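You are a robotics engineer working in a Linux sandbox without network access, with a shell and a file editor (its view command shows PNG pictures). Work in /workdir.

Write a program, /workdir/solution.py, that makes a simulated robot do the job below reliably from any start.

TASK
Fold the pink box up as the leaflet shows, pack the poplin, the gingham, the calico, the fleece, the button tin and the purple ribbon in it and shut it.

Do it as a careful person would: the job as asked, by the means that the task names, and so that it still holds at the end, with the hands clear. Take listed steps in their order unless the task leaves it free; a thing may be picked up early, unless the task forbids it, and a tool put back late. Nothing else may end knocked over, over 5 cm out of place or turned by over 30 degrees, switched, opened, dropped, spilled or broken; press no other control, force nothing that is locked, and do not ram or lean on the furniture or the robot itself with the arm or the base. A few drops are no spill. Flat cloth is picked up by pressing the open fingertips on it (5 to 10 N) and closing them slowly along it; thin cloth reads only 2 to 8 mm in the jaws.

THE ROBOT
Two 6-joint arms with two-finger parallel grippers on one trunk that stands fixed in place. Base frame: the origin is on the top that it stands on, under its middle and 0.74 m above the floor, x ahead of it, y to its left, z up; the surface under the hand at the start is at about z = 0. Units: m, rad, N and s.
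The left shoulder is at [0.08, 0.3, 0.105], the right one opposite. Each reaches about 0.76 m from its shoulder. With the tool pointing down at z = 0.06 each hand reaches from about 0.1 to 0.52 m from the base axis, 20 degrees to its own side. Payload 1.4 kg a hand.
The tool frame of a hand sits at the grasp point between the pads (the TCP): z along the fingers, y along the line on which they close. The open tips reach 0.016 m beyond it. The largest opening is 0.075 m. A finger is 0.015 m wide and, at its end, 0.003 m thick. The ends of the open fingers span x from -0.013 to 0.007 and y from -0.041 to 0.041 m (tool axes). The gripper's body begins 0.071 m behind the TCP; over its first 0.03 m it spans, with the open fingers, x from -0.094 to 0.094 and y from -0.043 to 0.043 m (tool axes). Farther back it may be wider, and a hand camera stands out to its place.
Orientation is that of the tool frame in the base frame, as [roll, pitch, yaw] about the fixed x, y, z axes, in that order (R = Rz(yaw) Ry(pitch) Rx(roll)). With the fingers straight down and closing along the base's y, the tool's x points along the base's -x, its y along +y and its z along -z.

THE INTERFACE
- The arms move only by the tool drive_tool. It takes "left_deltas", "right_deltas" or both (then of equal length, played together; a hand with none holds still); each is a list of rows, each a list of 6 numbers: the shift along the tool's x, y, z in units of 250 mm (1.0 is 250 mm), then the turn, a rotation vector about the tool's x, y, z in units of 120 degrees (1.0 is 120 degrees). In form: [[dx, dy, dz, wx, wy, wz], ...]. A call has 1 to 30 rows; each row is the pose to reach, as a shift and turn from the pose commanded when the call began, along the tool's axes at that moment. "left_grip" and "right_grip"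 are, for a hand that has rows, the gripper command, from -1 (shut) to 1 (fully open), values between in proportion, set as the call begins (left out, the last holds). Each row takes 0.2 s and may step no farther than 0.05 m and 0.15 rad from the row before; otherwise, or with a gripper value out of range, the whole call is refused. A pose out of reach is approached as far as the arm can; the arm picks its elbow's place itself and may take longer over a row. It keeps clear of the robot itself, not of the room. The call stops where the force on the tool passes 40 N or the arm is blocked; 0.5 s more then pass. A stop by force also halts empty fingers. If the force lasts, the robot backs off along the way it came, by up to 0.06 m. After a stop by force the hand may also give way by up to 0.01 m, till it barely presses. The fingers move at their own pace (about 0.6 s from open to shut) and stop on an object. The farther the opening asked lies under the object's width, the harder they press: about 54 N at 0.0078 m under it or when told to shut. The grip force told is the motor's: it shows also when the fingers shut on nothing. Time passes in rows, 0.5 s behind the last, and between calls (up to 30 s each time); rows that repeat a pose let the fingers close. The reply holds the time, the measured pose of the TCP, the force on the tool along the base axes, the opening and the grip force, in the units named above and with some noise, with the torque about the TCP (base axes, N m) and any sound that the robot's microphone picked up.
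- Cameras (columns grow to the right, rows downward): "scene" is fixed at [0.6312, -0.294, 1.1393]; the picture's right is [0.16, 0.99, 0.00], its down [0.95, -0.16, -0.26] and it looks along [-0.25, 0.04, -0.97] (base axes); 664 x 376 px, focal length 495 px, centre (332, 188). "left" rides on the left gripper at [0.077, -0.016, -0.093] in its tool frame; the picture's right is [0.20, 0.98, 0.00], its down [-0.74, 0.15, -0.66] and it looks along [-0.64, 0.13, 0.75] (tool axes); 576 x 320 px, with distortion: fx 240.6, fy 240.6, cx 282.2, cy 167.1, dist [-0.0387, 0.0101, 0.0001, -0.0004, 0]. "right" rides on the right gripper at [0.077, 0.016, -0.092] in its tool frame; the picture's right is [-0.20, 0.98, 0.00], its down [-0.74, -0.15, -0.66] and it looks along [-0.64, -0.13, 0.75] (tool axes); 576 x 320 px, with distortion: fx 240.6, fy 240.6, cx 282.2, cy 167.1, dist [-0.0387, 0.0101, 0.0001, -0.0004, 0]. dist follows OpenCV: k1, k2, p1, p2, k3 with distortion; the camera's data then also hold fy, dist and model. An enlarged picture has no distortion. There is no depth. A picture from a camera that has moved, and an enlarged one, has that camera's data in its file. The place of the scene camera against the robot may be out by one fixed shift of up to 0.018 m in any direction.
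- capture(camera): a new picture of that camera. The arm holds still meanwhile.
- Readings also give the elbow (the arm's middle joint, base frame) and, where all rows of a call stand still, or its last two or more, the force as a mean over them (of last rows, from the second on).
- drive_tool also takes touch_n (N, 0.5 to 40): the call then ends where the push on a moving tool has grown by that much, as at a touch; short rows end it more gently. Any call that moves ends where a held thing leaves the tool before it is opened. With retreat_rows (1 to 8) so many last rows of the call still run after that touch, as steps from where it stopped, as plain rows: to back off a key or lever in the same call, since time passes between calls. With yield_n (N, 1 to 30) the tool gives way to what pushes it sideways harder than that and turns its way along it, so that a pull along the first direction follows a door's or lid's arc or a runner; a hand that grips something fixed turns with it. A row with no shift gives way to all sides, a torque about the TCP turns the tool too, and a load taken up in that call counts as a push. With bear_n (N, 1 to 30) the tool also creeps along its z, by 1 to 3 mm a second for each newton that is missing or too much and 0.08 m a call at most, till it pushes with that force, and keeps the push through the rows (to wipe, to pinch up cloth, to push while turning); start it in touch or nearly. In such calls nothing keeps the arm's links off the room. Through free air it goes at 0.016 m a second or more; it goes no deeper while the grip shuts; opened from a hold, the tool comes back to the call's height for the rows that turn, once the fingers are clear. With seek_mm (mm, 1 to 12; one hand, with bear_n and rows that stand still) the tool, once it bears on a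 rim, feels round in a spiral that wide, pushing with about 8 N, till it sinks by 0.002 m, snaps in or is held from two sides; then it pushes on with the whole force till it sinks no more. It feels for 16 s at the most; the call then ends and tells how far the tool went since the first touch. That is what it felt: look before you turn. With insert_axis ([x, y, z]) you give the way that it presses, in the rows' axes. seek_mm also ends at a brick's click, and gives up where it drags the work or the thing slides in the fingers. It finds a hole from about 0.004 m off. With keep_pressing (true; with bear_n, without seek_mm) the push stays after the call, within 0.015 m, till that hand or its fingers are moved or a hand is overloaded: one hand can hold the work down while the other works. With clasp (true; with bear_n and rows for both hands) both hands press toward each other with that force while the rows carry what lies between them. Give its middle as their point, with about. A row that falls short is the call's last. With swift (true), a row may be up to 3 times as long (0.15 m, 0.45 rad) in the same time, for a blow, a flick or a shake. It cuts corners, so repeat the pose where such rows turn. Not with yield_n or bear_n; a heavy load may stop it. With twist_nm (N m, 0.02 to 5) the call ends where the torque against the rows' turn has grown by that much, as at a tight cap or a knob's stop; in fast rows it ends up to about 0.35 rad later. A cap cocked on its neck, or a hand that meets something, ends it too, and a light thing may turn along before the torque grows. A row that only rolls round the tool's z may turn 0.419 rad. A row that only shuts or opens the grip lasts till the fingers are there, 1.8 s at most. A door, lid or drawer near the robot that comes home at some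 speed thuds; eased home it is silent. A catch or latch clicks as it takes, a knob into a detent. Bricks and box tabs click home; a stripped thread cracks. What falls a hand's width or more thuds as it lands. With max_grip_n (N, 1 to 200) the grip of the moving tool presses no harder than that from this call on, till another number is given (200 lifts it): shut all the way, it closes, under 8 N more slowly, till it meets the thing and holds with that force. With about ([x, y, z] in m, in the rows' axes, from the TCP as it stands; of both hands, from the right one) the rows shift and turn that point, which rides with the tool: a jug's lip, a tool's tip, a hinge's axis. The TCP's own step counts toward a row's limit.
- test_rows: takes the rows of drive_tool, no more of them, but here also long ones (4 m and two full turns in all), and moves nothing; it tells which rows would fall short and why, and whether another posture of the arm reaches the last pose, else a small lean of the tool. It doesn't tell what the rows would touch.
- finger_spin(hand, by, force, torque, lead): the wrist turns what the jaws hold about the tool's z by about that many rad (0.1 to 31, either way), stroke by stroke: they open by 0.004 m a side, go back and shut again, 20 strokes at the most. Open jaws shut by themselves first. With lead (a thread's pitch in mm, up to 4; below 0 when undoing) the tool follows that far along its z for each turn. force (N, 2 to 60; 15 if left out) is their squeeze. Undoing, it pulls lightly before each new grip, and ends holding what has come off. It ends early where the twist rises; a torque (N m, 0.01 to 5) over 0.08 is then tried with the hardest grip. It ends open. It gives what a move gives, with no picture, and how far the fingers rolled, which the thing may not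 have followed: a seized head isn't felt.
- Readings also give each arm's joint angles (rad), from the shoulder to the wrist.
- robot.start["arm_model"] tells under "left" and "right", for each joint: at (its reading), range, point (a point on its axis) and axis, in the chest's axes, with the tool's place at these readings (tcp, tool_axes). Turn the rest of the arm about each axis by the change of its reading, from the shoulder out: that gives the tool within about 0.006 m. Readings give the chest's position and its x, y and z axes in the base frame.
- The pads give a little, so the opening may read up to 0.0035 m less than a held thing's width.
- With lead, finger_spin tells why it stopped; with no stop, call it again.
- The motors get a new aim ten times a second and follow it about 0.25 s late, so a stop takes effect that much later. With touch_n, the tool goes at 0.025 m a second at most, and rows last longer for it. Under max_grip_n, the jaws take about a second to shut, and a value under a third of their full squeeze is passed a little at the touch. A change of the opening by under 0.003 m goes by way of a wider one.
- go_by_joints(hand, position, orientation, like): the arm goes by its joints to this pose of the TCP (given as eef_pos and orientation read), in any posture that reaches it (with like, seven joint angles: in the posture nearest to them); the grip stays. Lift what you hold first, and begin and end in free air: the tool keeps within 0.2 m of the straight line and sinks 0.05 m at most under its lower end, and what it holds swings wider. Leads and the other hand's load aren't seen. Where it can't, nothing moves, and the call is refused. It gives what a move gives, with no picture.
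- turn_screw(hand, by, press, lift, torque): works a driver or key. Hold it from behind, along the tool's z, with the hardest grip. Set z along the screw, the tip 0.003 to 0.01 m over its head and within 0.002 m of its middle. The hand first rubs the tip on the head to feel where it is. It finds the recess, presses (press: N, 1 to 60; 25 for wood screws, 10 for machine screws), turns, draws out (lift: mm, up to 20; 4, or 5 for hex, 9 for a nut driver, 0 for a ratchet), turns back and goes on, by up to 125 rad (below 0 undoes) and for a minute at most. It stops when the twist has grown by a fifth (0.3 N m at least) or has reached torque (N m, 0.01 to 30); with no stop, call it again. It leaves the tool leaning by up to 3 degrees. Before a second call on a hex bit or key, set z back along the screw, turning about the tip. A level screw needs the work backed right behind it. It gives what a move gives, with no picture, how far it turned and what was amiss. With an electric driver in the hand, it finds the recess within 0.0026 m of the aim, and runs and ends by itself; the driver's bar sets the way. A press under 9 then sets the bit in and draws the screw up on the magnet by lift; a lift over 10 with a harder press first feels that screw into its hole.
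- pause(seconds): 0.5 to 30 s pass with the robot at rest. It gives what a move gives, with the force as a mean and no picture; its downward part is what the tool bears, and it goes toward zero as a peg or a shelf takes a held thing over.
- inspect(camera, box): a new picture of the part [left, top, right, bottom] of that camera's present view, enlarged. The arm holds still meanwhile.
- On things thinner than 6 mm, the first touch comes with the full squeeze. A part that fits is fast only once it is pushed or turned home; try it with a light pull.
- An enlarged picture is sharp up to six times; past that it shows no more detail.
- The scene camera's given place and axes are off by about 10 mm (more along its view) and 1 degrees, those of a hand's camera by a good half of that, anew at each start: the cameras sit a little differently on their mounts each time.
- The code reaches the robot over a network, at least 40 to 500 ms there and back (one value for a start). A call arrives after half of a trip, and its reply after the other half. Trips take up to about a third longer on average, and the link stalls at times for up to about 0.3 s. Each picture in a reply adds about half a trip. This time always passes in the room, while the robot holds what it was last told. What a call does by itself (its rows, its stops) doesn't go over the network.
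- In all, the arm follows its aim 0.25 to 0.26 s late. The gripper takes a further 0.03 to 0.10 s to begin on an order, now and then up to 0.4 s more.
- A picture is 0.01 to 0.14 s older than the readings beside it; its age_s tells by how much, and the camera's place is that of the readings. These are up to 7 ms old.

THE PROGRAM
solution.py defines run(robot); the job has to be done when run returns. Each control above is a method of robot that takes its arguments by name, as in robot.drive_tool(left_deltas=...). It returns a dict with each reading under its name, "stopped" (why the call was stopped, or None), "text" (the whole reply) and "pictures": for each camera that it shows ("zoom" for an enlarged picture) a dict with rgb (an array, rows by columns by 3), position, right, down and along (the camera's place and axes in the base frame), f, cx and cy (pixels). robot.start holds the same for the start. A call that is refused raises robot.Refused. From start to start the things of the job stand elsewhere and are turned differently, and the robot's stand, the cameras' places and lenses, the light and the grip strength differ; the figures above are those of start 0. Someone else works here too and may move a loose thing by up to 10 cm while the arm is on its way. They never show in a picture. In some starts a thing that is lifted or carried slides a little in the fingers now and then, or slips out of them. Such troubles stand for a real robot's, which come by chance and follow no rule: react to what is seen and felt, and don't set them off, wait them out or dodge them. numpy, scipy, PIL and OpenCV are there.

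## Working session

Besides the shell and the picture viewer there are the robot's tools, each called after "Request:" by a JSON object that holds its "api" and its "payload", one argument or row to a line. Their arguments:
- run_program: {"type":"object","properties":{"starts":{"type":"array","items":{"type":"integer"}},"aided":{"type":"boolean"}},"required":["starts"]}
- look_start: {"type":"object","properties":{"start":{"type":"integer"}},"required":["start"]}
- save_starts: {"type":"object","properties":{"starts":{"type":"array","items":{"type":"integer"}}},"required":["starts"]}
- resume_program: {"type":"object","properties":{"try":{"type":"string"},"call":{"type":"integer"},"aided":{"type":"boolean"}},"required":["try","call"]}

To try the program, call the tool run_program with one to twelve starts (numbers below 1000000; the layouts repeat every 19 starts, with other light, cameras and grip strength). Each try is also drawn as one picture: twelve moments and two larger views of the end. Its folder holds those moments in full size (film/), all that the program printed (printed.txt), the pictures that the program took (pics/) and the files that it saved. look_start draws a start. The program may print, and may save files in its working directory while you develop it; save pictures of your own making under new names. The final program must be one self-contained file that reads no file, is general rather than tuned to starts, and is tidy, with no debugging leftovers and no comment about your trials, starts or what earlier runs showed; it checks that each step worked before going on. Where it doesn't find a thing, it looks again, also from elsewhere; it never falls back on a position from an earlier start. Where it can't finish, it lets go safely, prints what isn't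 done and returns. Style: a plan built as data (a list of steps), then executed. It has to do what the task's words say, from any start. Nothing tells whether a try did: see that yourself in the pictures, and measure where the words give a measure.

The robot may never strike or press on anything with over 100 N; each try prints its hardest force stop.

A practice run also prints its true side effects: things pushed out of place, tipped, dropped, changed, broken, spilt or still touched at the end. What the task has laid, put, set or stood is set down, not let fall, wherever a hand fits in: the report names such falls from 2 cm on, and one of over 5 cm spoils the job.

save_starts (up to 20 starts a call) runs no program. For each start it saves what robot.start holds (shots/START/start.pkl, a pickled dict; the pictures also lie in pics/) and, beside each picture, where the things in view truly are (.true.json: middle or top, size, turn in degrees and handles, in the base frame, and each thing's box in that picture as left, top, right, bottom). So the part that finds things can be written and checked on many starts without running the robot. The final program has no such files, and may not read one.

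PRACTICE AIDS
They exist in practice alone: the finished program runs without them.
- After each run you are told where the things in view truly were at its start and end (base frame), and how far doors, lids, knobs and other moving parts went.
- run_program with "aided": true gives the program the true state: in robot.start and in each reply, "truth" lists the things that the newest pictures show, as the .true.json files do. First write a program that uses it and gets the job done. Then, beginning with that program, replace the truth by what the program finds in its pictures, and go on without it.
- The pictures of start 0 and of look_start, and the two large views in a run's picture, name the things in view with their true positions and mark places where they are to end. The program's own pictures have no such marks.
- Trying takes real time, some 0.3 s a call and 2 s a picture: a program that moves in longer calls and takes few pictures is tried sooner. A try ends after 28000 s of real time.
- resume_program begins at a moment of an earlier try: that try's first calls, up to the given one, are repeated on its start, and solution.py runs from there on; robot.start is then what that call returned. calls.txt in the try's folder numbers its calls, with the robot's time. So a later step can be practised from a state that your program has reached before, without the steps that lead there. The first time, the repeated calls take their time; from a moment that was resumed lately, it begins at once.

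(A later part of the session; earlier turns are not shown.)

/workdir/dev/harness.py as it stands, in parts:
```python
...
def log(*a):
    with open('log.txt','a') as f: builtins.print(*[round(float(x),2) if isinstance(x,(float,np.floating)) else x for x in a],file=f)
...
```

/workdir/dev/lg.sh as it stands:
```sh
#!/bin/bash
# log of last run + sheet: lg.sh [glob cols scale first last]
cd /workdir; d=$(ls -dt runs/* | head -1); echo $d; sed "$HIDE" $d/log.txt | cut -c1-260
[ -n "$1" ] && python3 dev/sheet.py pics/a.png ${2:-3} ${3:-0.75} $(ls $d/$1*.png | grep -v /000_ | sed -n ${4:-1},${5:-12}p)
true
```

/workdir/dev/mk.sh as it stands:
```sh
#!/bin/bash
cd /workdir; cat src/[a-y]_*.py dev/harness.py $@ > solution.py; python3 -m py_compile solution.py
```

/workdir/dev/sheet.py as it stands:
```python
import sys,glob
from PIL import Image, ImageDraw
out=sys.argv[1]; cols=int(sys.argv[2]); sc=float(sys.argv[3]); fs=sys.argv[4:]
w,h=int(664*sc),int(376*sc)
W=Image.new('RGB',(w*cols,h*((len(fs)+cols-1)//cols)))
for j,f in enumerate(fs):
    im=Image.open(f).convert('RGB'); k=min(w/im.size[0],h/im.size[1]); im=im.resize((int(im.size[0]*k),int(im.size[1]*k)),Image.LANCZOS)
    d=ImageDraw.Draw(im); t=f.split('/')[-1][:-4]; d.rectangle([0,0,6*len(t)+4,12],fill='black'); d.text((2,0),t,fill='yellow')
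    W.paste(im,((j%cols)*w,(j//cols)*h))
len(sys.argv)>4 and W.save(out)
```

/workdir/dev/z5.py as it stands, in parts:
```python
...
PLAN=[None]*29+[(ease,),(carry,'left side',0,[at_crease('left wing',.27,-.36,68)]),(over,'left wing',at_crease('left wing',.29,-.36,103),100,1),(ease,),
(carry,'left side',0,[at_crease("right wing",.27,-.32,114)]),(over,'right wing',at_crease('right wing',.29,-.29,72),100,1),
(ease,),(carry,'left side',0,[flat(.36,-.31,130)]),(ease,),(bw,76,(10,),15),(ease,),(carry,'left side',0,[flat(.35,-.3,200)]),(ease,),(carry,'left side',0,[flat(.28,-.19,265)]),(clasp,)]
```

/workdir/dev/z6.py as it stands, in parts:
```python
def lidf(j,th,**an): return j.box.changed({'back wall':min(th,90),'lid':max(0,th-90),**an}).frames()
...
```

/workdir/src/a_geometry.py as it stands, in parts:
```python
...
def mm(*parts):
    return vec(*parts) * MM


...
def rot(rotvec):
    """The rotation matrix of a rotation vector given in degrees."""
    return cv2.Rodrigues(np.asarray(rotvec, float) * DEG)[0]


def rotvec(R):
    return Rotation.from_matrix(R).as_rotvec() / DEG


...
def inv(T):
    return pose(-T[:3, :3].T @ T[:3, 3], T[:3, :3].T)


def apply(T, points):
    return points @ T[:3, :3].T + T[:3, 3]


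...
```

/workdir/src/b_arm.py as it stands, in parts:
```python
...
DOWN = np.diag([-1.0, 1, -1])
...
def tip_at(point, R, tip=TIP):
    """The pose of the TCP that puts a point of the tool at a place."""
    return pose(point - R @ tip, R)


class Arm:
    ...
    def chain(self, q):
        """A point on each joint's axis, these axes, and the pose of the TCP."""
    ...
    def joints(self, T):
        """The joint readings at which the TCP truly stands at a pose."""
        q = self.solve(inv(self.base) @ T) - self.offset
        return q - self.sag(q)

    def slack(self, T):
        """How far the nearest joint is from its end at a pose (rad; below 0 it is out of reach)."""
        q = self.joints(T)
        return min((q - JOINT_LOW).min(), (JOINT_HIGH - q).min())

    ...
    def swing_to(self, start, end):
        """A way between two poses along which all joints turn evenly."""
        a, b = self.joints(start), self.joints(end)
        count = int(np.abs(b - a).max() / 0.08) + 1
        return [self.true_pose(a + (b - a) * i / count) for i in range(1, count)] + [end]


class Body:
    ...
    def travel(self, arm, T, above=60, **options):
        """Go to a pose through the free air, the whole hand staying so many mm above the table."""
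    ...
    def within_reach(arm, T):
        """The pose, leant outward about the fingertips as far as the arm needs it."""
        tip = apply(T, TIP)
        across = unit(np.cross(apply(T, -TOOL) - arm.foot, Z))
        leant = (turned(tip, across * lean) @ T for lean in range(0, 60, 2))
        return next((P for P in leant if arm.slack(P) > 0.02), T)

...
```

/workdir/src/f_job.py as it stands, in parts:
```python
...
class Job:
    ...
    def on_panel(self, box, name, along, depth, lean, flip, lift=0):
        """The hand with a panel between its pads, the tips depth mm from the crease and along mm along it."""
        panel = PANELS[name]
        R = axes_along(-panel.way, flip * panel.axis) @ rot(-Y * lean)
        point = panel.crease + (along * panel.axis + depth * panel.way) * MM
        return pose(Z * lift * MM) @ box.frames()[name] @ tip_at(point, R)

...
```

Request:
{"api": "resume_program", "payload": {
  "try": "053_start15",
  "call": 504,
  "aided": true
}}

```text
start 15: the program ran to its end; ended at 1045 s after 54 calls; force stops 0; side effects: none; picture: runs/054_start15/film.png
truly, at the start (base frame, m): pink box middle [0.313, -0.298, 0.002], turned 84.0 degrees; poplin middle [0.279, 0.215, 0.016], turned -35.0 degrees; gingham middle [0.367, 0.146, 0.016], turned -40.0 degrees; calico middle [0.231, 0.153, 0.016], turned -41.0 degrees; fleece middle [0.32, 0.084, 0.016], turned -36.0 degrees; button tin middle [0.189, 0.087, 0.017], turned -38.0 degrees; purple ribbon middle [0.268, 0.026, 0.017], turned -38.0 degrees; pink box front wall middle [0.404, -0.308, 0.002], turned to -0.0 degrees (shut 90.0, open 0.0); pink box wall top middle [0.426, -0.311, 0.002], turned to -0.0 degrees (shut 90.0, open 0.0); pink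 box inner wall middle [0.448, -0.313, 0.002], turned to 0.0 degrees (shut 90.0, open 0.0); pink box right front ear middle [0.418, -0.188, 0.002], turned to 0.0 degrees (shut 90.0, open 0.0); pink box left front ear middle [0.391, -0.429, 0.002], turned to 0.0 degrees (shut 90.0, open 0.0); pink box right side middle [0.326, -0.178, 0.002], turned to 0.0 degrees (shut 90.0, open 0.0); pink box left side middle [0.299, -0.418, 0.002], turned to 0.0 degrees (shut 90.0, open 0.0); pink box back wall middle [0.222, -0.288, 0.002], turned to -0.0 degrees (shut 90.0, open 0.0); pink box right back ear middle [0.236, -0.168, 0.002], turned to 0.0 degrees (shut 90.0, open 0.0)
truly, at the end (base frame, m): pink box middle [0.197, -0.154, 0.002], turned -104.0 degrees; poplin middle [0.279, 0.215, 0.016], turned -35.0 degrees; pink box inside top [0.199, -0.155, 0.003], turned -104.0 degrees; gingham middle [0.367, 0.146, 0.016], turned -40.0 degrees; calico middle [0.231, 0.153, 0.016], turned -41.0 degrees; fleece middle [0.32, 0.084, 0.016], turned -36.0 degrees; button tin middle [0.189, 0.087, 0.017], turned -38.0 degrees; purple ribbon middle [0.268, 0.026, 0.017], turned -38.0 degrees; pink box right lid wing middle [0.312, -0.294, 0.081], turned to 45.0 degrees (shut 90.0, open 0.0); pink box left lid wing middle [0.363, -0.087, 0.083], turned to 54.2 degrees (shut 90.0, open 0.0); pink box left back ear middle [0.285, -0.094, 0.021], turned to 83.8 degrees (shut 90.0, open 0.0); pink box right back ear middle [0.245, -0.248, 0.021], turned to 88.6 degrees (shut 90.0, open 0.0); pink box left side middle [0.222, -0.055, 0.021], turned to 88.4 degrees (shut 90.0, open 0.0); pink box right side middle [0.173, -0.253, 0.021], turned to 90.8 degrees (shut 90.0, open 0.0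); pink box lid middle [0.343, -0.191, 0.072], turned to 0.4 degrees (shut 90.0, open 0.0); pink box back wall middle [0.281, -0.175, 0.015], turned to 41.7 degrees (shut 90.0, open 0.0)
truly, parts that move: pink box front wall turns from 90 (shut) to 0 (open) degrees: -0 at the start, -0 to 89.5 on the way, 89.3 at the end; pink box wall top turns from 90 (shut) to 0 (open) degrees: -0 at the start, -0 to 82 on the way, 81.6 at the end; pink box inner wall turns from 90 (shut) to 0 (open) degrees: 0 at the start, 0 to 98.8 on the way, 97.2 at the end; pink box right front ear turns from 90 (shut) to 0 (open) degrees: 0 at the start, 0 to 0 on the way, 0 at the end; pink box left front ear turns from 90 (shut) to 0 (open) degrees: 0 at the start, 0 to 0 on the way, 0 at the end; pink box right side turns from 90 (shut) to 0 (open) degrees: 0 at the start, 0 to 90.9 on the way, 90.8 at the end; pink box left side turns from 90 (shut) to 0 (open) degrees: 0 at the start, 0 to 89.5 on the way, 88.4 at the end; pink box back wall turns from 90 (shut) to 0 (open) degrees: -0 at the start, -0 to 76.7 on the way, 41.7 at the end
```

```bash
cd /workdir && HIDE='s/ \(FW\|WT\|IW\|.[FB]E\)[0-9]\S*//g;/^#/d;/^ \[/d;/^ fit/d;/^shut/d;/ease/d;s/ M \[[^]]*\]//' dev/lg.sh 'pics/*' 4 0.5 1 20 | tail -n 32
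```

```text
runs/054_start15
resumed 053_start15/state_935.3_0.2857.pkl 935.3
hold l tip [-51.2 -69.3  25. ] err [-1.2 -0.4 -0.5] [-0.2  0.3 -0.2] F [-0.7 -0.1 -0.2] gap 8.7 T[[0.286, -0.185, 0.002] -96.0 0] LS88 RW45 FL60
NOTE 509 right hand out of reach, approached as far as the arm can: row 21 (row 21: the arm would meet the other arm; short by 0.008 m and 0.0 rad)
up r tip [ 21.9  32.1 154.2] err [ 1.8 73.1 37.1] [ 0.2  1.5 -0.5] F [1.4 2.9 1.4] gap 49.9 T[[0.282, -0.187, 0.002] -96.0 0] LS88 LID8 LW54 RW45 FL61
free r tip [ 21.   31.1 154.1] err [ 1. 72. 37.] [-0.1  1.5 -0.3] F [-0.1  1.9  1.4] gap 50.1 T[[0.197, -0.153, 0.002] -104.0 0] LS88 BW60 LID2 LW54 RW45 FL61
== done 43 swing call 518 t 963.7
left holds l tip [-100.    -9.3   93.5] err [-3.7 -1.9 -2.5] [-0.3  0.4  0.1] F [-0.2 -0.2  0.1] gap 70.2 T[[0.197, -0.154, 0.002] -104.0 0] LS88 BW42 LW54 RW45 FL61
both l tip [-99.7  -9.5  93.5] err [-3.4 -2.2 -2.5] [-0.3  0.4  0.1] F [-0.3  0.  -0.1] gap 70.2 T[[0.197, -0.154, 0.002] -104.0 0] LS88 RS91 BW42 LW54 RW45
both r tip [ 98.  -17.5  96.1] err [  1.3 -10.1  -1. ] [-1.8 -0.5  0.4] F [0.5 0.7 0.4] gap 69.9 
squeezed l tip [-63.4  -1.6 109.9] err [17.5  0.3  7.8] [ 1.6 -4.1 -1.4] F [-0.6 -0.6 -0.3] gap 35.2 T[[0.197, -0.154, 0.002] -104.0 0] LS88 RS91 BW42 LW54 RW45 FL61
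squeezed r tip [ 67.1 -17.9 106.1] err [-14.2 -16.    2.9] [-2.7  3.6  1.5] F [ 0.4 -0.3 -0.2] gap 35.0 
150 l tip [-62.7 -12.3  89.6] err [17.6  0.7  5.6] [ 1.1 -3.7 -1.2] F [-0.1 -0.2 -0.3] gap 35.2 T[[0.197, -0.154, 0.002] -104.0 0] LS88 RS91 BW42 LW54 RW45 FL61
150 r tip [ 66.6 -29.9  89.4] err [-14.2 -16.8   4.2] [-3.1  3.4  0.9] F [ 0.   0.6 -0.1] gap 35.0 
163 l tip [-62.5 -19.3  70.6] err [17.   1.4  8.3] [ 1.8 -3.9 -1.4] F [-0.6 -0.7 -0. ] gap 35.2 T[[0.197, -0.154, 0.002] -104.0 0] LS88 RS91 BW42 LW54 RW45
163 r tip [ 66.5 -37.1  69.4] err [-13.6 -16.4   5.9] [-2.9  3.4  0.9] F [-0.6 -0.   0.1] gap 35.0 
opened l tip [-87.8 -25.5  53.4] err [-1.8 -3.7 -5.5] [-0.6  0.7  0.1] F [ 0.2 -0.3 -0.1] gap 50.1 T[[0.197, -0.154, 0.002] -104.0 0] LS88 RS91 BW42 LW54 RW45
opened r tip [ 86.7 -34.   59.6] err [  0.1 -12.3  -0.6] [-2.2 -0.2  0.5] F [-0.5  0.   0.2] gap 49.9 
off l tip [-96.2 -22.1 115.8] err [-0.  -0.3 -3.2] [-0.3  0.6  0.2] F [-0.1 -0.2 -0.4] gap 50.1 T[[0.197, -0.154, 0.002] -104.0 0] LS88 RS91 BW42 LW54 RW45 FL61
30 s l tip [-96.  -21.7 116.8] err [ 0.2  0.1 -2.2] [-0.2  0.5  0.2] F [ 0.  -0.1 -0.2] gap 50.1 T[[0.197, -0.154, 0.002] -104.0 0] LS88 RS91 BW42 LW54 RW45
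== done 44 wings call 558 t 1044.6
```

View /workdir/pics/a.png

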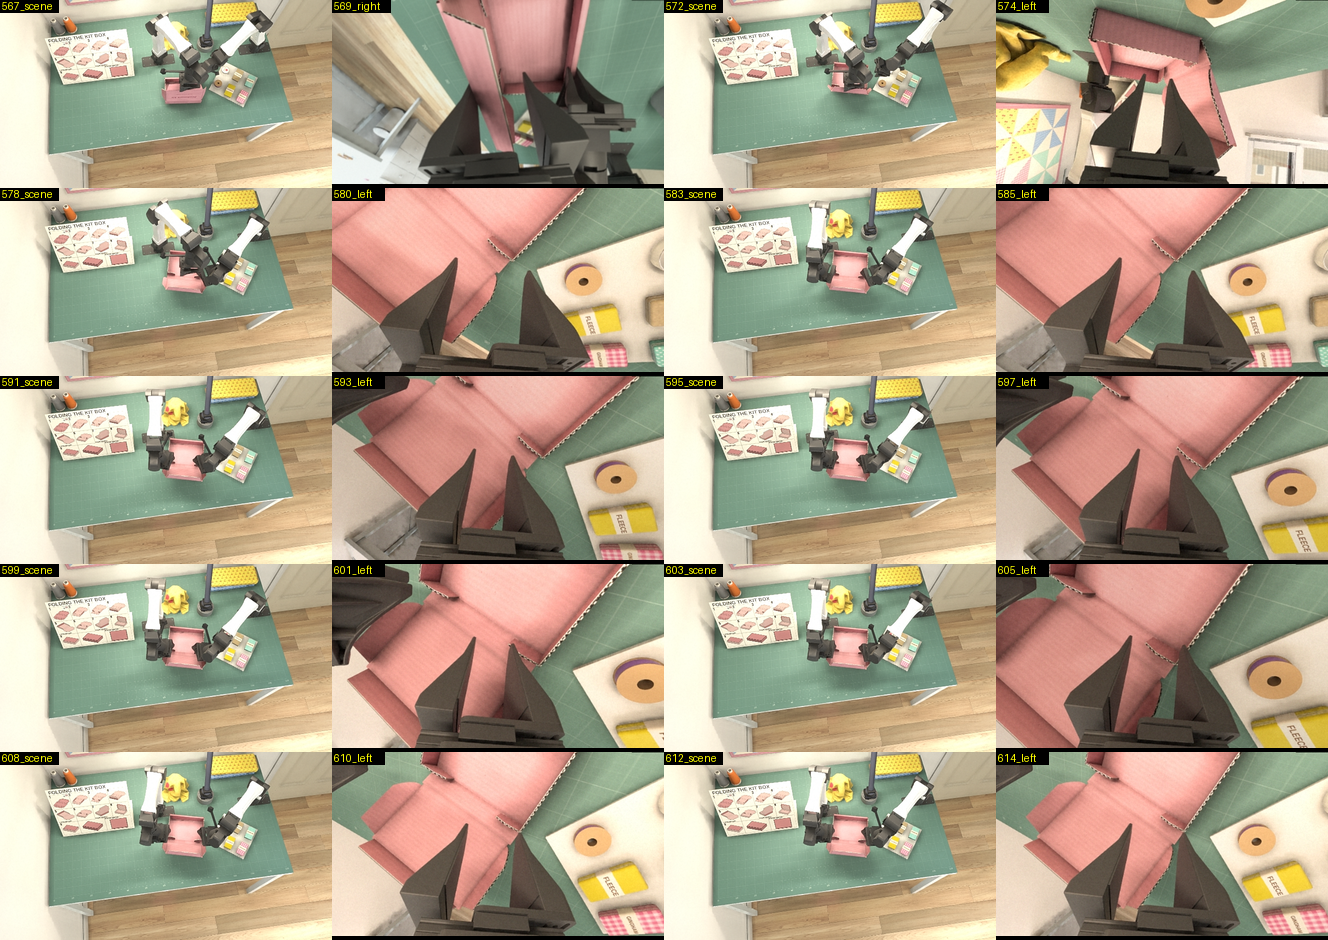

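```bash
cd /workdir && cat > dev/z7.py <<'E'
def meet(j,ways):
    k={a.side+'_deltas':[np.r_[T[:3,3]/.25,rotvec(T[:3,:3])/120].tolist() for T in [inv(a.command)@a.chain(a.joints(T))[2] for T in w]] for a,w in ways}
    r=j.body.robot.r.test_rows(**k); return r
def scan(j):
    b=j.body; B=j.box.T; L,Rr=j.left,j.right
    def hook(lam,th,x,tilt):
        F=lidf(j,th)['lid']; R=B[:3,:3]@rot(Y*tilt)@rot(X*lam[0])@rot(Z*lam[1])@DOWN; y=25*np.sign(R[:,1]@B[:3,1])
        return b.within_reach(Rr,tip_at(apply(F,mm(x,230,0)),R,mm(0,y,16)))
    H={'fw%d%d'%(l,f):j.on_panel(j.box,'front wall',55,24,l*f,f) for l in (45,55) for f in (1,-1)}
    H.update({'ls%d'%f:j.on_panel(j.box,'left side',38,24,45*f,f) for f in (1,-1)})
    b.travel(Rr,hook((15,180),50,60,0),above=150)
    for n,h in H.items():
        if L.slack(h)<0: log(n,'unreachable'); continue
        out=[]
        for sp in (180,0):
            for x,tilt in ((20,0),(65,0),(65,20)):
                ths=list(range(50,146,8)); W=[hook((15,sp),t,x,tilt) for t in ths]
                if min(Rr.slack(T) for T in W)<0: out.append('x'); continue
                pre=Rr.swing_to(Rr.goal,W[0])[::4]; pl=L.swing_to(L.goal,h); pl=[pl[int(i)] for i in np.linspace(0,len(pl)-1,12)]; pre=(pre+[W[0]]*12)[:12]
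                r=meet(j,[(L,pl+[h]*len(W)),(Rr,pre+W)]); t=r['text']
                import re; m=re.search(r'row (\d+)',t); out.append((50+8*(int(m[1])-13)) if m else 'ok')
        log(n,h[:3,0],out)
    log(r['text'][:500],list(r))
PLAN[43:]=[(scan,)]
E
dev/mk.sh dev/y[1-6].py dev/z[1-7].py
```

```text
(no output)
```

Request:
{"api": "resume_program", "payload": {
  "try": "053_start15",
  "call": 504,
  "aided": true
}}

```text
start 15: the program ran to its end; ended at 942 s after 12 calls; force stops 0; side effects: none; picture: runs/055_start15/film.png
truly, at the start (base frame, m): pink box middle [0.313, -0.298, 0.002], turned 84.0 degrees; poplin middle [0.279, 0.215, 0.016], turned -35.0 degrees; gingham middle [0.367, 0.146, 0.016], turned -40.0 degrees; calico middle [0.231, 0.153, 0.016], turned -41.0 degrees; fleece middle [0.32, 0.084, 0.016], turned -36.0 degrees; button tin middle [0.189, 0.087, 0.017], turned -38.0 degrees; purple ribbon middle [0.268, 0.026, 0.017], turned -38.0 degrees; pink box front wall middle [0.404, -0.308, 0.002], turned to -0.0 degrees (shut 90.0, open 0.0); pink box wall top middle [0.426, -0.311, 0.002], turned to -0.0 degrees (shut 90.0, open 0.0); pink box inner wall middle [0.448, -0.313, 0.002], turned to 0.0 degrees (shut 90.0, open 0.0); pink box right front ear middle [0.418, -0.188, 0.002], turned to 0.0 degrees (shut 90.0, open 0.0); pink box left front ear middle [0.391, -0.429, 0.002], turned to 0.0 degrees (shut 90.0, open 0.0); pink box right side middle [0.326, -0.178, 0.002], turned to 0.0 degrees (shut 90.0, open 0.0); pink box left side middle [0.299, -0.418, 0.002], turned to 0.0 degrees (shut 90.0, open 0.0); pink box back wall middle [0.222, -0.288, 0.002], turned to -0.0 degrees (shut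 90.0, open 0.0); pink box right back ear middle [0.236, -0.168, 0.002], turned to 0.0 degrees (shut 90.0, open 0.0)
truly, at the end (base frame, m): pink box middle [0.284, -0.184, 0.002], turned -95.0 degrees; poplin middle [0.279, 0.215, 0.016], turned -35.0 degrees; pink box inside top [0.286, -0.184, 0.003], turned -95.0 degrees; gingham middle [0.367, 0.146, 0.016], turned -40.0 degrees; calico middle [0.231, 0.153, 0.016], turned -41.0 degrees; fleece middle [0.32, 0.084, 0.016], turned -36.0 degrees; button tin middle [0.189, 0.087, 0.017], turned -38.0 degrees; purple ribbon middle [0.268, 0.026, 0.017], turned -38.0 degrees; pink box right lid wing middle [0.43, -0.306, 0.069], turned to 45.0 degrees (shut 90.0, open 0.0); pink box lid middle [0.444, -0.199, 0.059], turned to -1.0 degrees (shut 90.0, open 0.0); pink box lid flap middle [0.498, -0.205, 0.111], turned to 60.1 degrees (shut 90.0, open 0.0); pink box right back ear middle [0.345, -0.269, 0.021], turned to 88.0 degrees (shut 90.0, open 0.0); pink box back wall middle [0.372, -0.193, 0.012], turned to 33.8 degrees (shut 90.0, open 0.0); pink box left lid wing middle [0.449, -0.094, 0.071], turned to 54.6 degrees (shut 90.0, open 0.0); pink box right side middle [0.275, -0.285, 0.021], turned to 90.8 degrees (shut 90.0, open 0.0); pink box left back ear middle [0.362, -0.111, 0.021], turned to 83.1 degrees (shut 90.0, open 0.0)
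truly, parts that move: pink box front wall turns from 90 (shut) to 0 (open) degrees: -0 at the start, -0 to 89.3 on the way, 89.3 at the end; pink box wall top turns from 90 (shut) to 0 (open) degrees: -0 at the start, -0 to 81.8 on the way, 81.8 at the end; pink box inner wall turns from 90 (shut) to 0 (open) degrees: 0 at the start, 0 to 97.1 on the way, 97.1 at the end; pink box right front ear turns from 90 (shut) to 0 (open) degrees: 0 at the start, 0 to 0 on the way, 0 at the end; pink box left front ear turns from 90 (shut) to 0 (open) degrees: 0 at the start, 0 to 89.5 on the way, 89.5 at the end; pink box right side turns from 90 (shut) to 0 (open) degrees: 0 at the start, 0 to 90.8 on the way, 90.8 at the end; pink box left side turns from 90 (shut) to 0 (open) degrees: 0 at the start, 0 to 88.4 on the way, 88.4 at the end; pink box back wall turns from 90 (shut) to 0 (open) degrees: -0 at the start, -0 to 33.8 on the way, 33.8 at the end
```

```bash
cd /workdir && cat $(ls -dt runs/* | head -1)/log.txt | cut -c1-900
```

```text
resumed 053_start15/state_935.3_0.2857.pkl 935.3
fw451 [ 0.08  0.7  -0.71] [114, 'ok', 'ok', 'x', 'ok', 26]
fw45-1 unreachable
fw551 [ 0.07  0.57 -0.82] ['ok', 'ok', 'ok', 'x', 'ok', 26]
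fw55-1 unreachable
ls1 unreachable
ls-1 unreachable
right hand would fall short: row 10, 11, 12, 13, 14, 15, 16, 17, 18, 19, 20, 21, 22, 23, 24 (row 10: joint 6 at its end (1 is at the shoulder); short by 0.005 m and 2.217 rad; another posture of the arm reaches the last pose) ['stopped', 'text', 'right hand would fall short', 'truth', 'pictures']
== done 43 scan call 506 t 942.4
```

```bash
cd /workdir && ls && ls dev src runs | head -150 && cat dev/z6.py
```

```text
__pycache__
dev
pics
runs
shots
solution.py
src
start0
dev:
cal1.pkl
cal1.py
cal2.py
cal3.py
cal4.py
cal5.py
cal6.py
dry.py
e1.py
e2.py
e3.py
e4.py
e5.py
e6.py
e7.py
ed.py
fitk.py
harness.py
last.sh
lg.sh
lib0.py
lib1.py
load.py
mk.sh
rect1.py
sheet.py
st.py
t1.py
t2.py
top.py
x1.py
x2.py
x3.py
y1.py
y2.py
y3.py
y4.py
y5.py
y6.py
z1.py
z2.py
z3.py
z4.py
z5.py
z6.py
z7.py

runs:
002_start0
003_start0
004_start15
005_start14
006_start15
007_start15
008_start15
009_start4
010_start4
011_start4
012_start0
013_start0
014_start4
015_start12
015_start15
015_start2
016_start15
017_start15
018_start15
019_start15
020_start15
021_start15
022_start15
023_start15
024_start15
025_start15
026_start15
027_start15
028_start15
029_start15
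030_start15
031_start15
032_start15
033_start15
034_start15
035_start15
036_start15
037_start15
038_start15
039_start15
040_start15
041_start15
042_start15
043_start15
044_start15
045_start15
046_start15
047_start15
048_start15
049_start15
050_start15
051_start15
052_start15
053_start15
054_start15
055_start15

src:
a_geometry.py
b_arm.py
c_picture.py
d_box.py
e_calibrate.py
f_job.py
def lidf(j,th,**an): return j.box.changed({'back wall':min(th,90),'lid':max(0,th-90),**an}).frames()
def corner(R,n,y): return mm(7 if R[:,0]@n>0 else -13,y,16)
def rep(j,tag,pairs,cam):
    j.body.picture(); j.body.picture(cam)
    for arm,T in pairs: show(arm,tag,T); Spy.fresh=set()
def swing(j,top=138):
    b=j.body; B=j.box.T; a0=j.box.angles['back wall']; L,Rr=j.left,j.right
    hold=lambda o,d: pose(B[:3,1]*.003)@j.on_panel(j.box.changed({'front wall':89.5}),'front wall',50+(d-24)*.8,d,o[0]*o[1],o[1])
    o=j.choose(L,[(l,f) for l in (-45,45) for f in (1,-1) if hold((l,f),24)[:3,2]@B[:3,0]>0],lambda o:[hold(o,70),hold(o,24)]); log('# hold',o,apply(inv(B)@hold(o,24),TIP),hold(o,24)[:3,0])
    def hook(lam,th,off=0,up=0,f=0,fr=0):
        F=lidf(j,th)['lid']; R=B[:3,:3]@rot(X*lam[0])@rot(Z*lam[1])@DOWN; y=25*np.sign(R[:,1]@B[:3,1])
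        p=apply(F,mm(0,230,0)) if th>90+lam[0] else apply(F,mm(0,244,0))+R[:,2]*.014
        return Rr.pressing(tip_at(p+B[:3,0]*.02+B[:3,1]*off*MM+Z*up*MM,R,mm(0,y,16)),F[:3,2]*f-F[:3,1]*fr,mm(0,y,16))
    way=lambda l:[hook(l,a0,20,60),hook(l,a0,20)]+[hook(l,th,f=.6*min(1,(th-a0)/50),fr=.8*(th>130)) for th in np.linspace(a0,top,12)]
    l=j.choose(Rr,[(l,s) for l in (10,15,20,25,30) for s in (0,180)],way,.08); log('# hook',l); w=way(l)
    b.travel(Rr,w[0],gap=50,above=165)
    b.travel(L,hold(o,70),gap=30); b.move(L,[hold(o,24)],step=15); b.grip(L,0); show(L,'hold')
    b.move(Rr,w[1:],step=15,rest=1); rep(j,'up',[(Rr,hook(l,top))],Rr)
    b.grip(L,24); b.move(L,[hold(o,60),pose(B[:3,:3]@mm(-80,0,20))@hold(o,60)],step=15); rep(j,'free',[(Rr,hook(l,top))],L)
def wings(j,t0=138,t1=163,F=4.5,G=35):
    b=j.body; B=j.box.T; L,Rr=j.left,j.right
    def st(arm,o,th,g,f=0,up=0,out=0,fn=0):
        s=-1 if arm is L else 1; Fr=lidf(j,th)['lid']; J=Fr[:3,:3]@vec(-s*np.cos(28*DEG),0,-np.sin(28*DEG))
        D=B[:3,:3]@rot(X*o[0])@-Z; z=unit(D-J*(D@J)); R=np.c_[np.cross(J*o[1],z),J*o[1],z]
        T=tip_at(apply(Fr,mm(s*(63.5+out),212,0))+Z*up*MM,R,corner(R,Fr[:3,2],o[1]*g/2))
        return arm.pressing(T,-B[:3,0]*s*f+Fr[:3,2]*fn)
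    os_={a.side:j.choose(a,[(l,f) for l in (-10,0,10,20,30) for f in (1,-1)],lambda o:[st(a,o,t0,70,up=40),st(a,o,t0,G,F),st(a,o,t1,G,F)],.08) for a in b.arms}; log('#',os_)
    one=lambda a,*p,**k: st(a,os_[a.side],*p,**k); at=lambda *p,**k:[one(a,*p,**k) for a in b.arms]
    b.move(L,[one(L,t0,70,up=15,out=90),one(L,t0,70,up=15),one(L,t0,70,fn=.4)],step=15,gap=70,rest=1)
    b.move(Rr,[b.within_reach(Rr,pose(Z*.035)@Rr.goal)],step=10); rep(j,'left holds',[(L,one(L,t0,70))],L)
    b.travel(Rr,one(Rr,t0,70,up=40,out=10),gap=70,above=150); b.move(Rr,[one(Rr,t0,70)],step=12,rest=1); rep(j,'both',zip(b.arms,at(t0,70)),L)
    gr=lambda g:dict(left_grip=2*g/OPEN-1,right_grip=2*g/OPEN-1)
    for g,f in ((60,0),(52,.2),(45,.45),(40,.7),(G,1)): b.move_together(b.arms,[at(t0,g,F*f,fn=.4)],rest=1,**gr(g))
    rep(j,'squeezed',zip(b.arms,at(t0,G)),L)
    for th in (150,t1): b.move_together(b.arms,[at(th,G,F,fn=.5)],step=6,rest=1); rep(j,th,zip(b.arms,at(th,G)),L)
    b.move_together(b.arms,[at(t1,50,0,fn=.5)],rest=2,**gr(50)); rep(j,'opened',zip(b.arms,at(t1,50)),L)
    b.robot.pause(seconds=10)
    b.move_together(b.arms,[at(t1,50,up=15),at(t1,50,up=60,out=10)],step=8); rep(j,'off',[(L,None)],L)
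    b.robot.pause(seconds=30); rep(j,'30 s',[(L,None)],L)
PLAN[43:]=[(swing,),(wings,)]
```

```bash
cd /workdir && cat src/a_geometry.py src/b_arm.py
```

```text
import itertools

import cv2
import numpy as np
from scipy.ndimage import map_coordinates
from scipy.optimize import least_squares
from scipy.spatial.transform import Rotation

# ---------------------------------------------------------------- geometry
# Poses are 4 x 4 matrices in metres. Angles are in degrees, but for the arms' joints.

MM = 1e-3
DEG = np.pi / 180
X, Y, Z = np.eye(3)


class Failed(Exception):
    """A step did not have its effect, or cannot be carried out."""


def vec(*parts):
    return np.array(parts, float)


def mm(*parts):
    return vec(*parts) * MM


def norm(v):
    return np.linalg.norm(v, axis=-1)


def unit(v):
    return v / (norm(v)[..., None] + 1e-12)


def rot(rotvec):
    """The rotation matrix of a rotation vector given in degrees."""
    return cv2.Rodrigues(np.asarray(rotvec, float) * DEG)[0]


def rotvec(R):
    return Rotation.from_matrix(R).as_rotvec() / DEG


def pose(p=(0, 0, 0), R=np.eye(3)):
    T = np.eye(4)
    T[:3, :3], T[:3, 3] = R, p
    return T


def inv(T):
    return pose(-T[:3, :3].T @ T[:3, 3], T[:3, :3].T)


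def apply(T, points):
    return points @ T[:3, :3].T + T[:3, 3]


def turned(point, turn):
    """The motion that turns by a rotation vector about a point."""
    R = rot(turn)
    return pose(point - R @ point, R)


def flat(x, y, yaw):
    return pose((x, y, 0), rot(Z * yaw))


def yaw_of(T):
    return np.arctan2(T[1, 0], T[0, 0]) / DEG


def wrap(angle, period=360):
    return (angle + period / 2) % period - period / 2


def axes_along(z, x):
    z = unit(z)
    x = unit(x - z * (z @ x))
    return np.c_[x, np.cross(z, x), z]


def between(A, B, t):
    return pose(A[:3, 3] + t * (B[:3, 3] - A[:3, 3]), A[:3, :3] @ rot(t * rotvec(A[:3, :3].T @ B[:3, :3])))


def apart(A, B):
    """How far two poses differ: metres and degrees."""
    return norm(A[:3, 3] - B[:3, 3]), norm(rotvec(A[:3, :3].T @ B[:3, :3]))


# ---------------------------------------------------------------- the arms

UPPER, FORE, WRIST, TOOL = vec(0, 0, 0.264), vec(-0.06, 0, 0.245), vec(0, 0, 0.074), vec(0.044, 0, 0.1663)
JOINT_LOW = vec(-2.58, -1.53, 0.45, -1.53, -1.53, -2.05)
JOINT_HIGH = vec(2.58, 2.05, 3.05, 1.53, 1.53, 2.05)
STIFFNESS = vec(80, 80, 80, 10, 10, 10)             # N m / rad of the motors
FLEX = vec(0, 0.045, 0.03, 0.45, 0.6, 0) * DEG      # rad / N m that the readings don't show
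DOWN = np.diag([-1.0, 1, -1])
TIP = mm(0, 0, 16)
OPEN = 75
HAND_HULL = mm(*[(x, s * y, z) for s in (-1, 1) for x, y, z in
                 ((0, 41, 16), (94, 43, -70), (-94, 43, -50), (110, 20, -90), (0, 65, -55))])


def tip_at(point, R, tip=TIP):
    """The pose of the TCP that puts a point of the tool at a place."""
    return pose(point - R @ tip, R)


class Arm:
    """One arm's kinematics, with what the calibration finds out about it."""

    def __init__(self, side, start):
        self.side = side
        self.foot = vec(0.06, 0.3 if side == "left" else -0.3, 0.1049)
        self.base = np.eye(4)
        self.offset = np.zeros(6)
        self.read(start)
        self.command = self.reading
        self.goal = self.now
        self.mount = inv(self.reading) @ Picture(start["pictures"][side]).camera

    def read(self, reply):
        get = lambda name: reply[f"{self.side}_{name}"]
        self.reading = pose(get("eef_pos"), Rotation.from_euler("xyz", get("orientation")).as_matrix())
        self.force = vec(*reply.get(f"{self.side}_mean force", get("force")))
        self.torque = vec(*get("torque"))
        self.gap = get("finger_gap") / MM

    def chain(self, q):
        """A point on each joint's axis, these axes, and the pose of the TCP."""
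        q = q / DEG
        swing = rot(Z * q[0])
        upper, fore, wrist = (swing @ rot(Y * a) for a in np.cumsum(q[1:4]))
        R = wrist @ rot(X * q[4]) @ rot(Z * q[5])
        points = np.cumsum([self.foot, 0.02 * swing[:, 0], upper @ UPPER, fore @ FORE, wrist @ WRIST, R @ TOOL], 0)
        return points, np.array([Z, *[swing[:, 1]] * 3, wrist[:, 0], R[:, 2]]), pose(points[5], R)

    def solve(self, T):
        """The joint angles for a pose as it is read; out of reach, the elbow goes past its range."""
        p = apply(T, -TOOL) - self.foot
        swing = np.arctan2(p[1], p[0])
        M = rot(-Z * swing / DEG) @ T[:3, :3]
        pitch = (np.arctan2(M[0, 2], M[2, 2]) + 0.5) % (2 * np.pi) - 0.5
        r, z = np.hypot(p[0], p[1]) - 0.02 - WRIST[2] * np.sin(pitch), p[2] - WRIST[2] * np.cos(pitch)
        a, b = UPPER[2], np.hypot(FORE[0], FORE[2])
        bend = np.arccos(np.clip((r * r + z * z - a * a - b * b) / (2 * a * b), -1, 1))
        shoulder = np.arctan2(r, z) - np.arctan2(b * np.sin(bend), a + b * np.cos(bend))
        elbow = bend - np.arctan2(FORE[0], FORE[2])
        return vec(swing, shoulder, elbow, pitch - shoulder - elbow,
                   -np.arcsin(np.clip(M[1, 2], -1, 1)), np.arctan2(M[1, 0], M[1, 1]))

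    def sag(self, q):
        """How far the links' weight bends each joint beyond its reading."""
        points, axes, T = self.chain(q)
        masses = vec(0, 1.4, 1.0, 0.45, 0.4, 0.7)
        centres = np.array([points[0], points[1:3].mean(0), points[2:4].mean(0), points[4],
                            apply(T, -TOOL[2] * Z), apply(T, vec(0.008, 0, -0.09))])
        beyond = lambda v: np.cumsum(v[::-1], 0)[::-1]
        levers = beyond(masses[:, None] * centres) - beyond(masses)[:, None] * points
        return FLEX * 9.81 * (axes[:, 1] * levers[:, 0] - axes[:, 0] * levers[:, 1])

    def true_pose(self, q):
        return self.base @ self.chain(q + self.offset + self.sag(q))[2]

    def joints(self, T):
        """The joint readings at which the TCP truly stands at a pose."""
        q = self.solve(inv(self.base) @ T) - self.offset
        return q - self.sag(q)

    def slack(self, T):
        """How far the nearest joint is from its end at a pose (rad; below 0 it is out of reach)."""
        q = self.joints(T)
        return min((q - JOINT_LOW).min(), (JOINT_HIGH - q).min())

    def pressing(self, T, force, tip=TIP):
        """The pose to command so that the soft joints, held at T, push with that force."""
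        q = self.joints(T)
        points, axes, tool = self.chain(q)
        return self.true_pose(q + np.cross(axes, apply(tool, tip) - points) @ force / STIFFNESS)

    @property
    def now(self):
        return self.true_pose(self.solve(self.reading))

    def swing_to(self, start, end):
        """A way between two poses along which all joints turn evenly."""
        a, b = self.joints(start), self.joints(end)
        count = int(np.abs(b - a).max() / 0.08) + 1
        return [self.true_pose(a + (b - a) * i / count) for i in range(1, count)] + [end]


class Body:
    """Moves the hands along true poses, and takes pictures."""

    def __init__(self, robot):
        self.robot = robot
        self.left, self.right = self.arms = Arm("left", robot.start), Arm("right", robot.start)
        self.heard = ""
        self.scene_camera = Picture(robot.start["pictures"]["scene"]).camera

    def read(self, reply):
        for arm in self.arms:
            arm.read(reply)
        self.heard += "".join(line for line in reply["text"].splitlines() if "click" in line)

    def move(self, arm, way, gap=None, **options):
        """Take one hand through the poses. False if it was cut short."""
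        if gap is not None:
            options[f"{arm.side}_grip"] = float(2 * gap / OPEN - 1)
        return self.move_together([arm], [[T] for T in way], **options)

    def move_together(self, arms, way, step=40, turn=7.5, rest=0, **options):
        """The way lists a pose for each of the arms; a row takes at most step mm and turn degrees."""
        rows, last = [], [arm.goal for arm in arms]
        for poses in way:
            shift, angle = np.max([apart(A, B) for A, B in zip(last, poses)], 0)
            count = int(max(shift / (step * MM), angle / turn) * 0.999) + 1
            rows += [[between(A, B, (i + 1) / count) for A, B in zip(last, poses)] for i in range(count)]
            last = poses
        rows += [last] * rest
        for arm, poses in zip(arms, zip(*rows)):
            if min(arm.slack(T) for T in poses) < min(0, arm.slack(arm.goal)) - 1e-6:
                raise Failed(f"a place is out of the {arm.side} arm's reach")
        for first in range(0, len(rows), 30):
            for arm, poses in zip(arms, zip(*rows[first:first + 30])):
                commands = [arm.chain(arm.joints(T))[2] for T in poses]
                deltas = [inv(arm.command) @ T for T in commands]
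                options[f"{arm.side}_deltas"] = [np.r_[T[:3, 3] / 0.25, rotvec(T[:3, :3]) / 120].tolist() for T in deltas]
                arm.command, arm.goal = commands[-1], poses[-1]
            reply = self.robot.drive_tool(**options)
            self.read(reply)
            if reply["stopped"] or "out of reach" in reply["text"]:
                for arm in self.arms if reply["stopped"] else arms:
                    arm.command, arm.goal = arm.reading, arm.now
                return False
        return True

    def grip(self, arm, gap, **options):
        self.move(arm, [], gap=gap, rest=4, **options)
        return arm.gap

    def travel(self, arm, T, above=60, **options):
        """Go to a pose through the free air, the whole hand staying so many mm above the table."""
        height = lambda P: apply(P, HAND_HULL)[:, 2].min()
        ends = [pose(Z * max(0, above * MM - height(P))) @ P for P in (arm.goal, T)]
        way = [self.within_reach(arm, pose(Z * max(0, above * MM - height(P))) @ P)
               for P in [ends[0]] + arm.swing_to(*ends)]
        if not self.move(arm, thin_out(arm.goal, way + [T]), **options):
            raise Failed(f"the {arm.side} arm was stopped on its way")

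    @staticmethod
    def within_reach(arm, T):
        """The pose, leant outward about the fingertips as far as the arm needs it."""
        tip = apply(T, TIP)
        across = unit(np.cross(apply(T, -TOOL) - arm.foot, Z))
        leant = (turned(tip, across * lean) @ T for lean in range(0, 60, 2))
        return next((P for P in leant if arm.slack(P) > 0.02), T)

    def picture(self, arm=None):
        name = arm.side if arm else "scene"
        if arm:
            self.read(self.robot.pause(seconds=0.5))
        picture = Picture(self.robot.capture(camera=name)["pictures"][name])
        if arm:
            picture.joints = arm.solve(arm.reading)
        picture.camera = arm.now @ arm.mount if arm else self.scene_camera
        return picture


def thin_out(start, way):
    """Leave out the poses of a way that one row can skip."""
    kept = [start]
    for T, following in zip(way, way[1:]):
        shift, angle = apart(kept[-1], following)
        if shift > 0.03 or angle > 7:
            kept.append(T)
    return kept[1:] + way[-1:]
```

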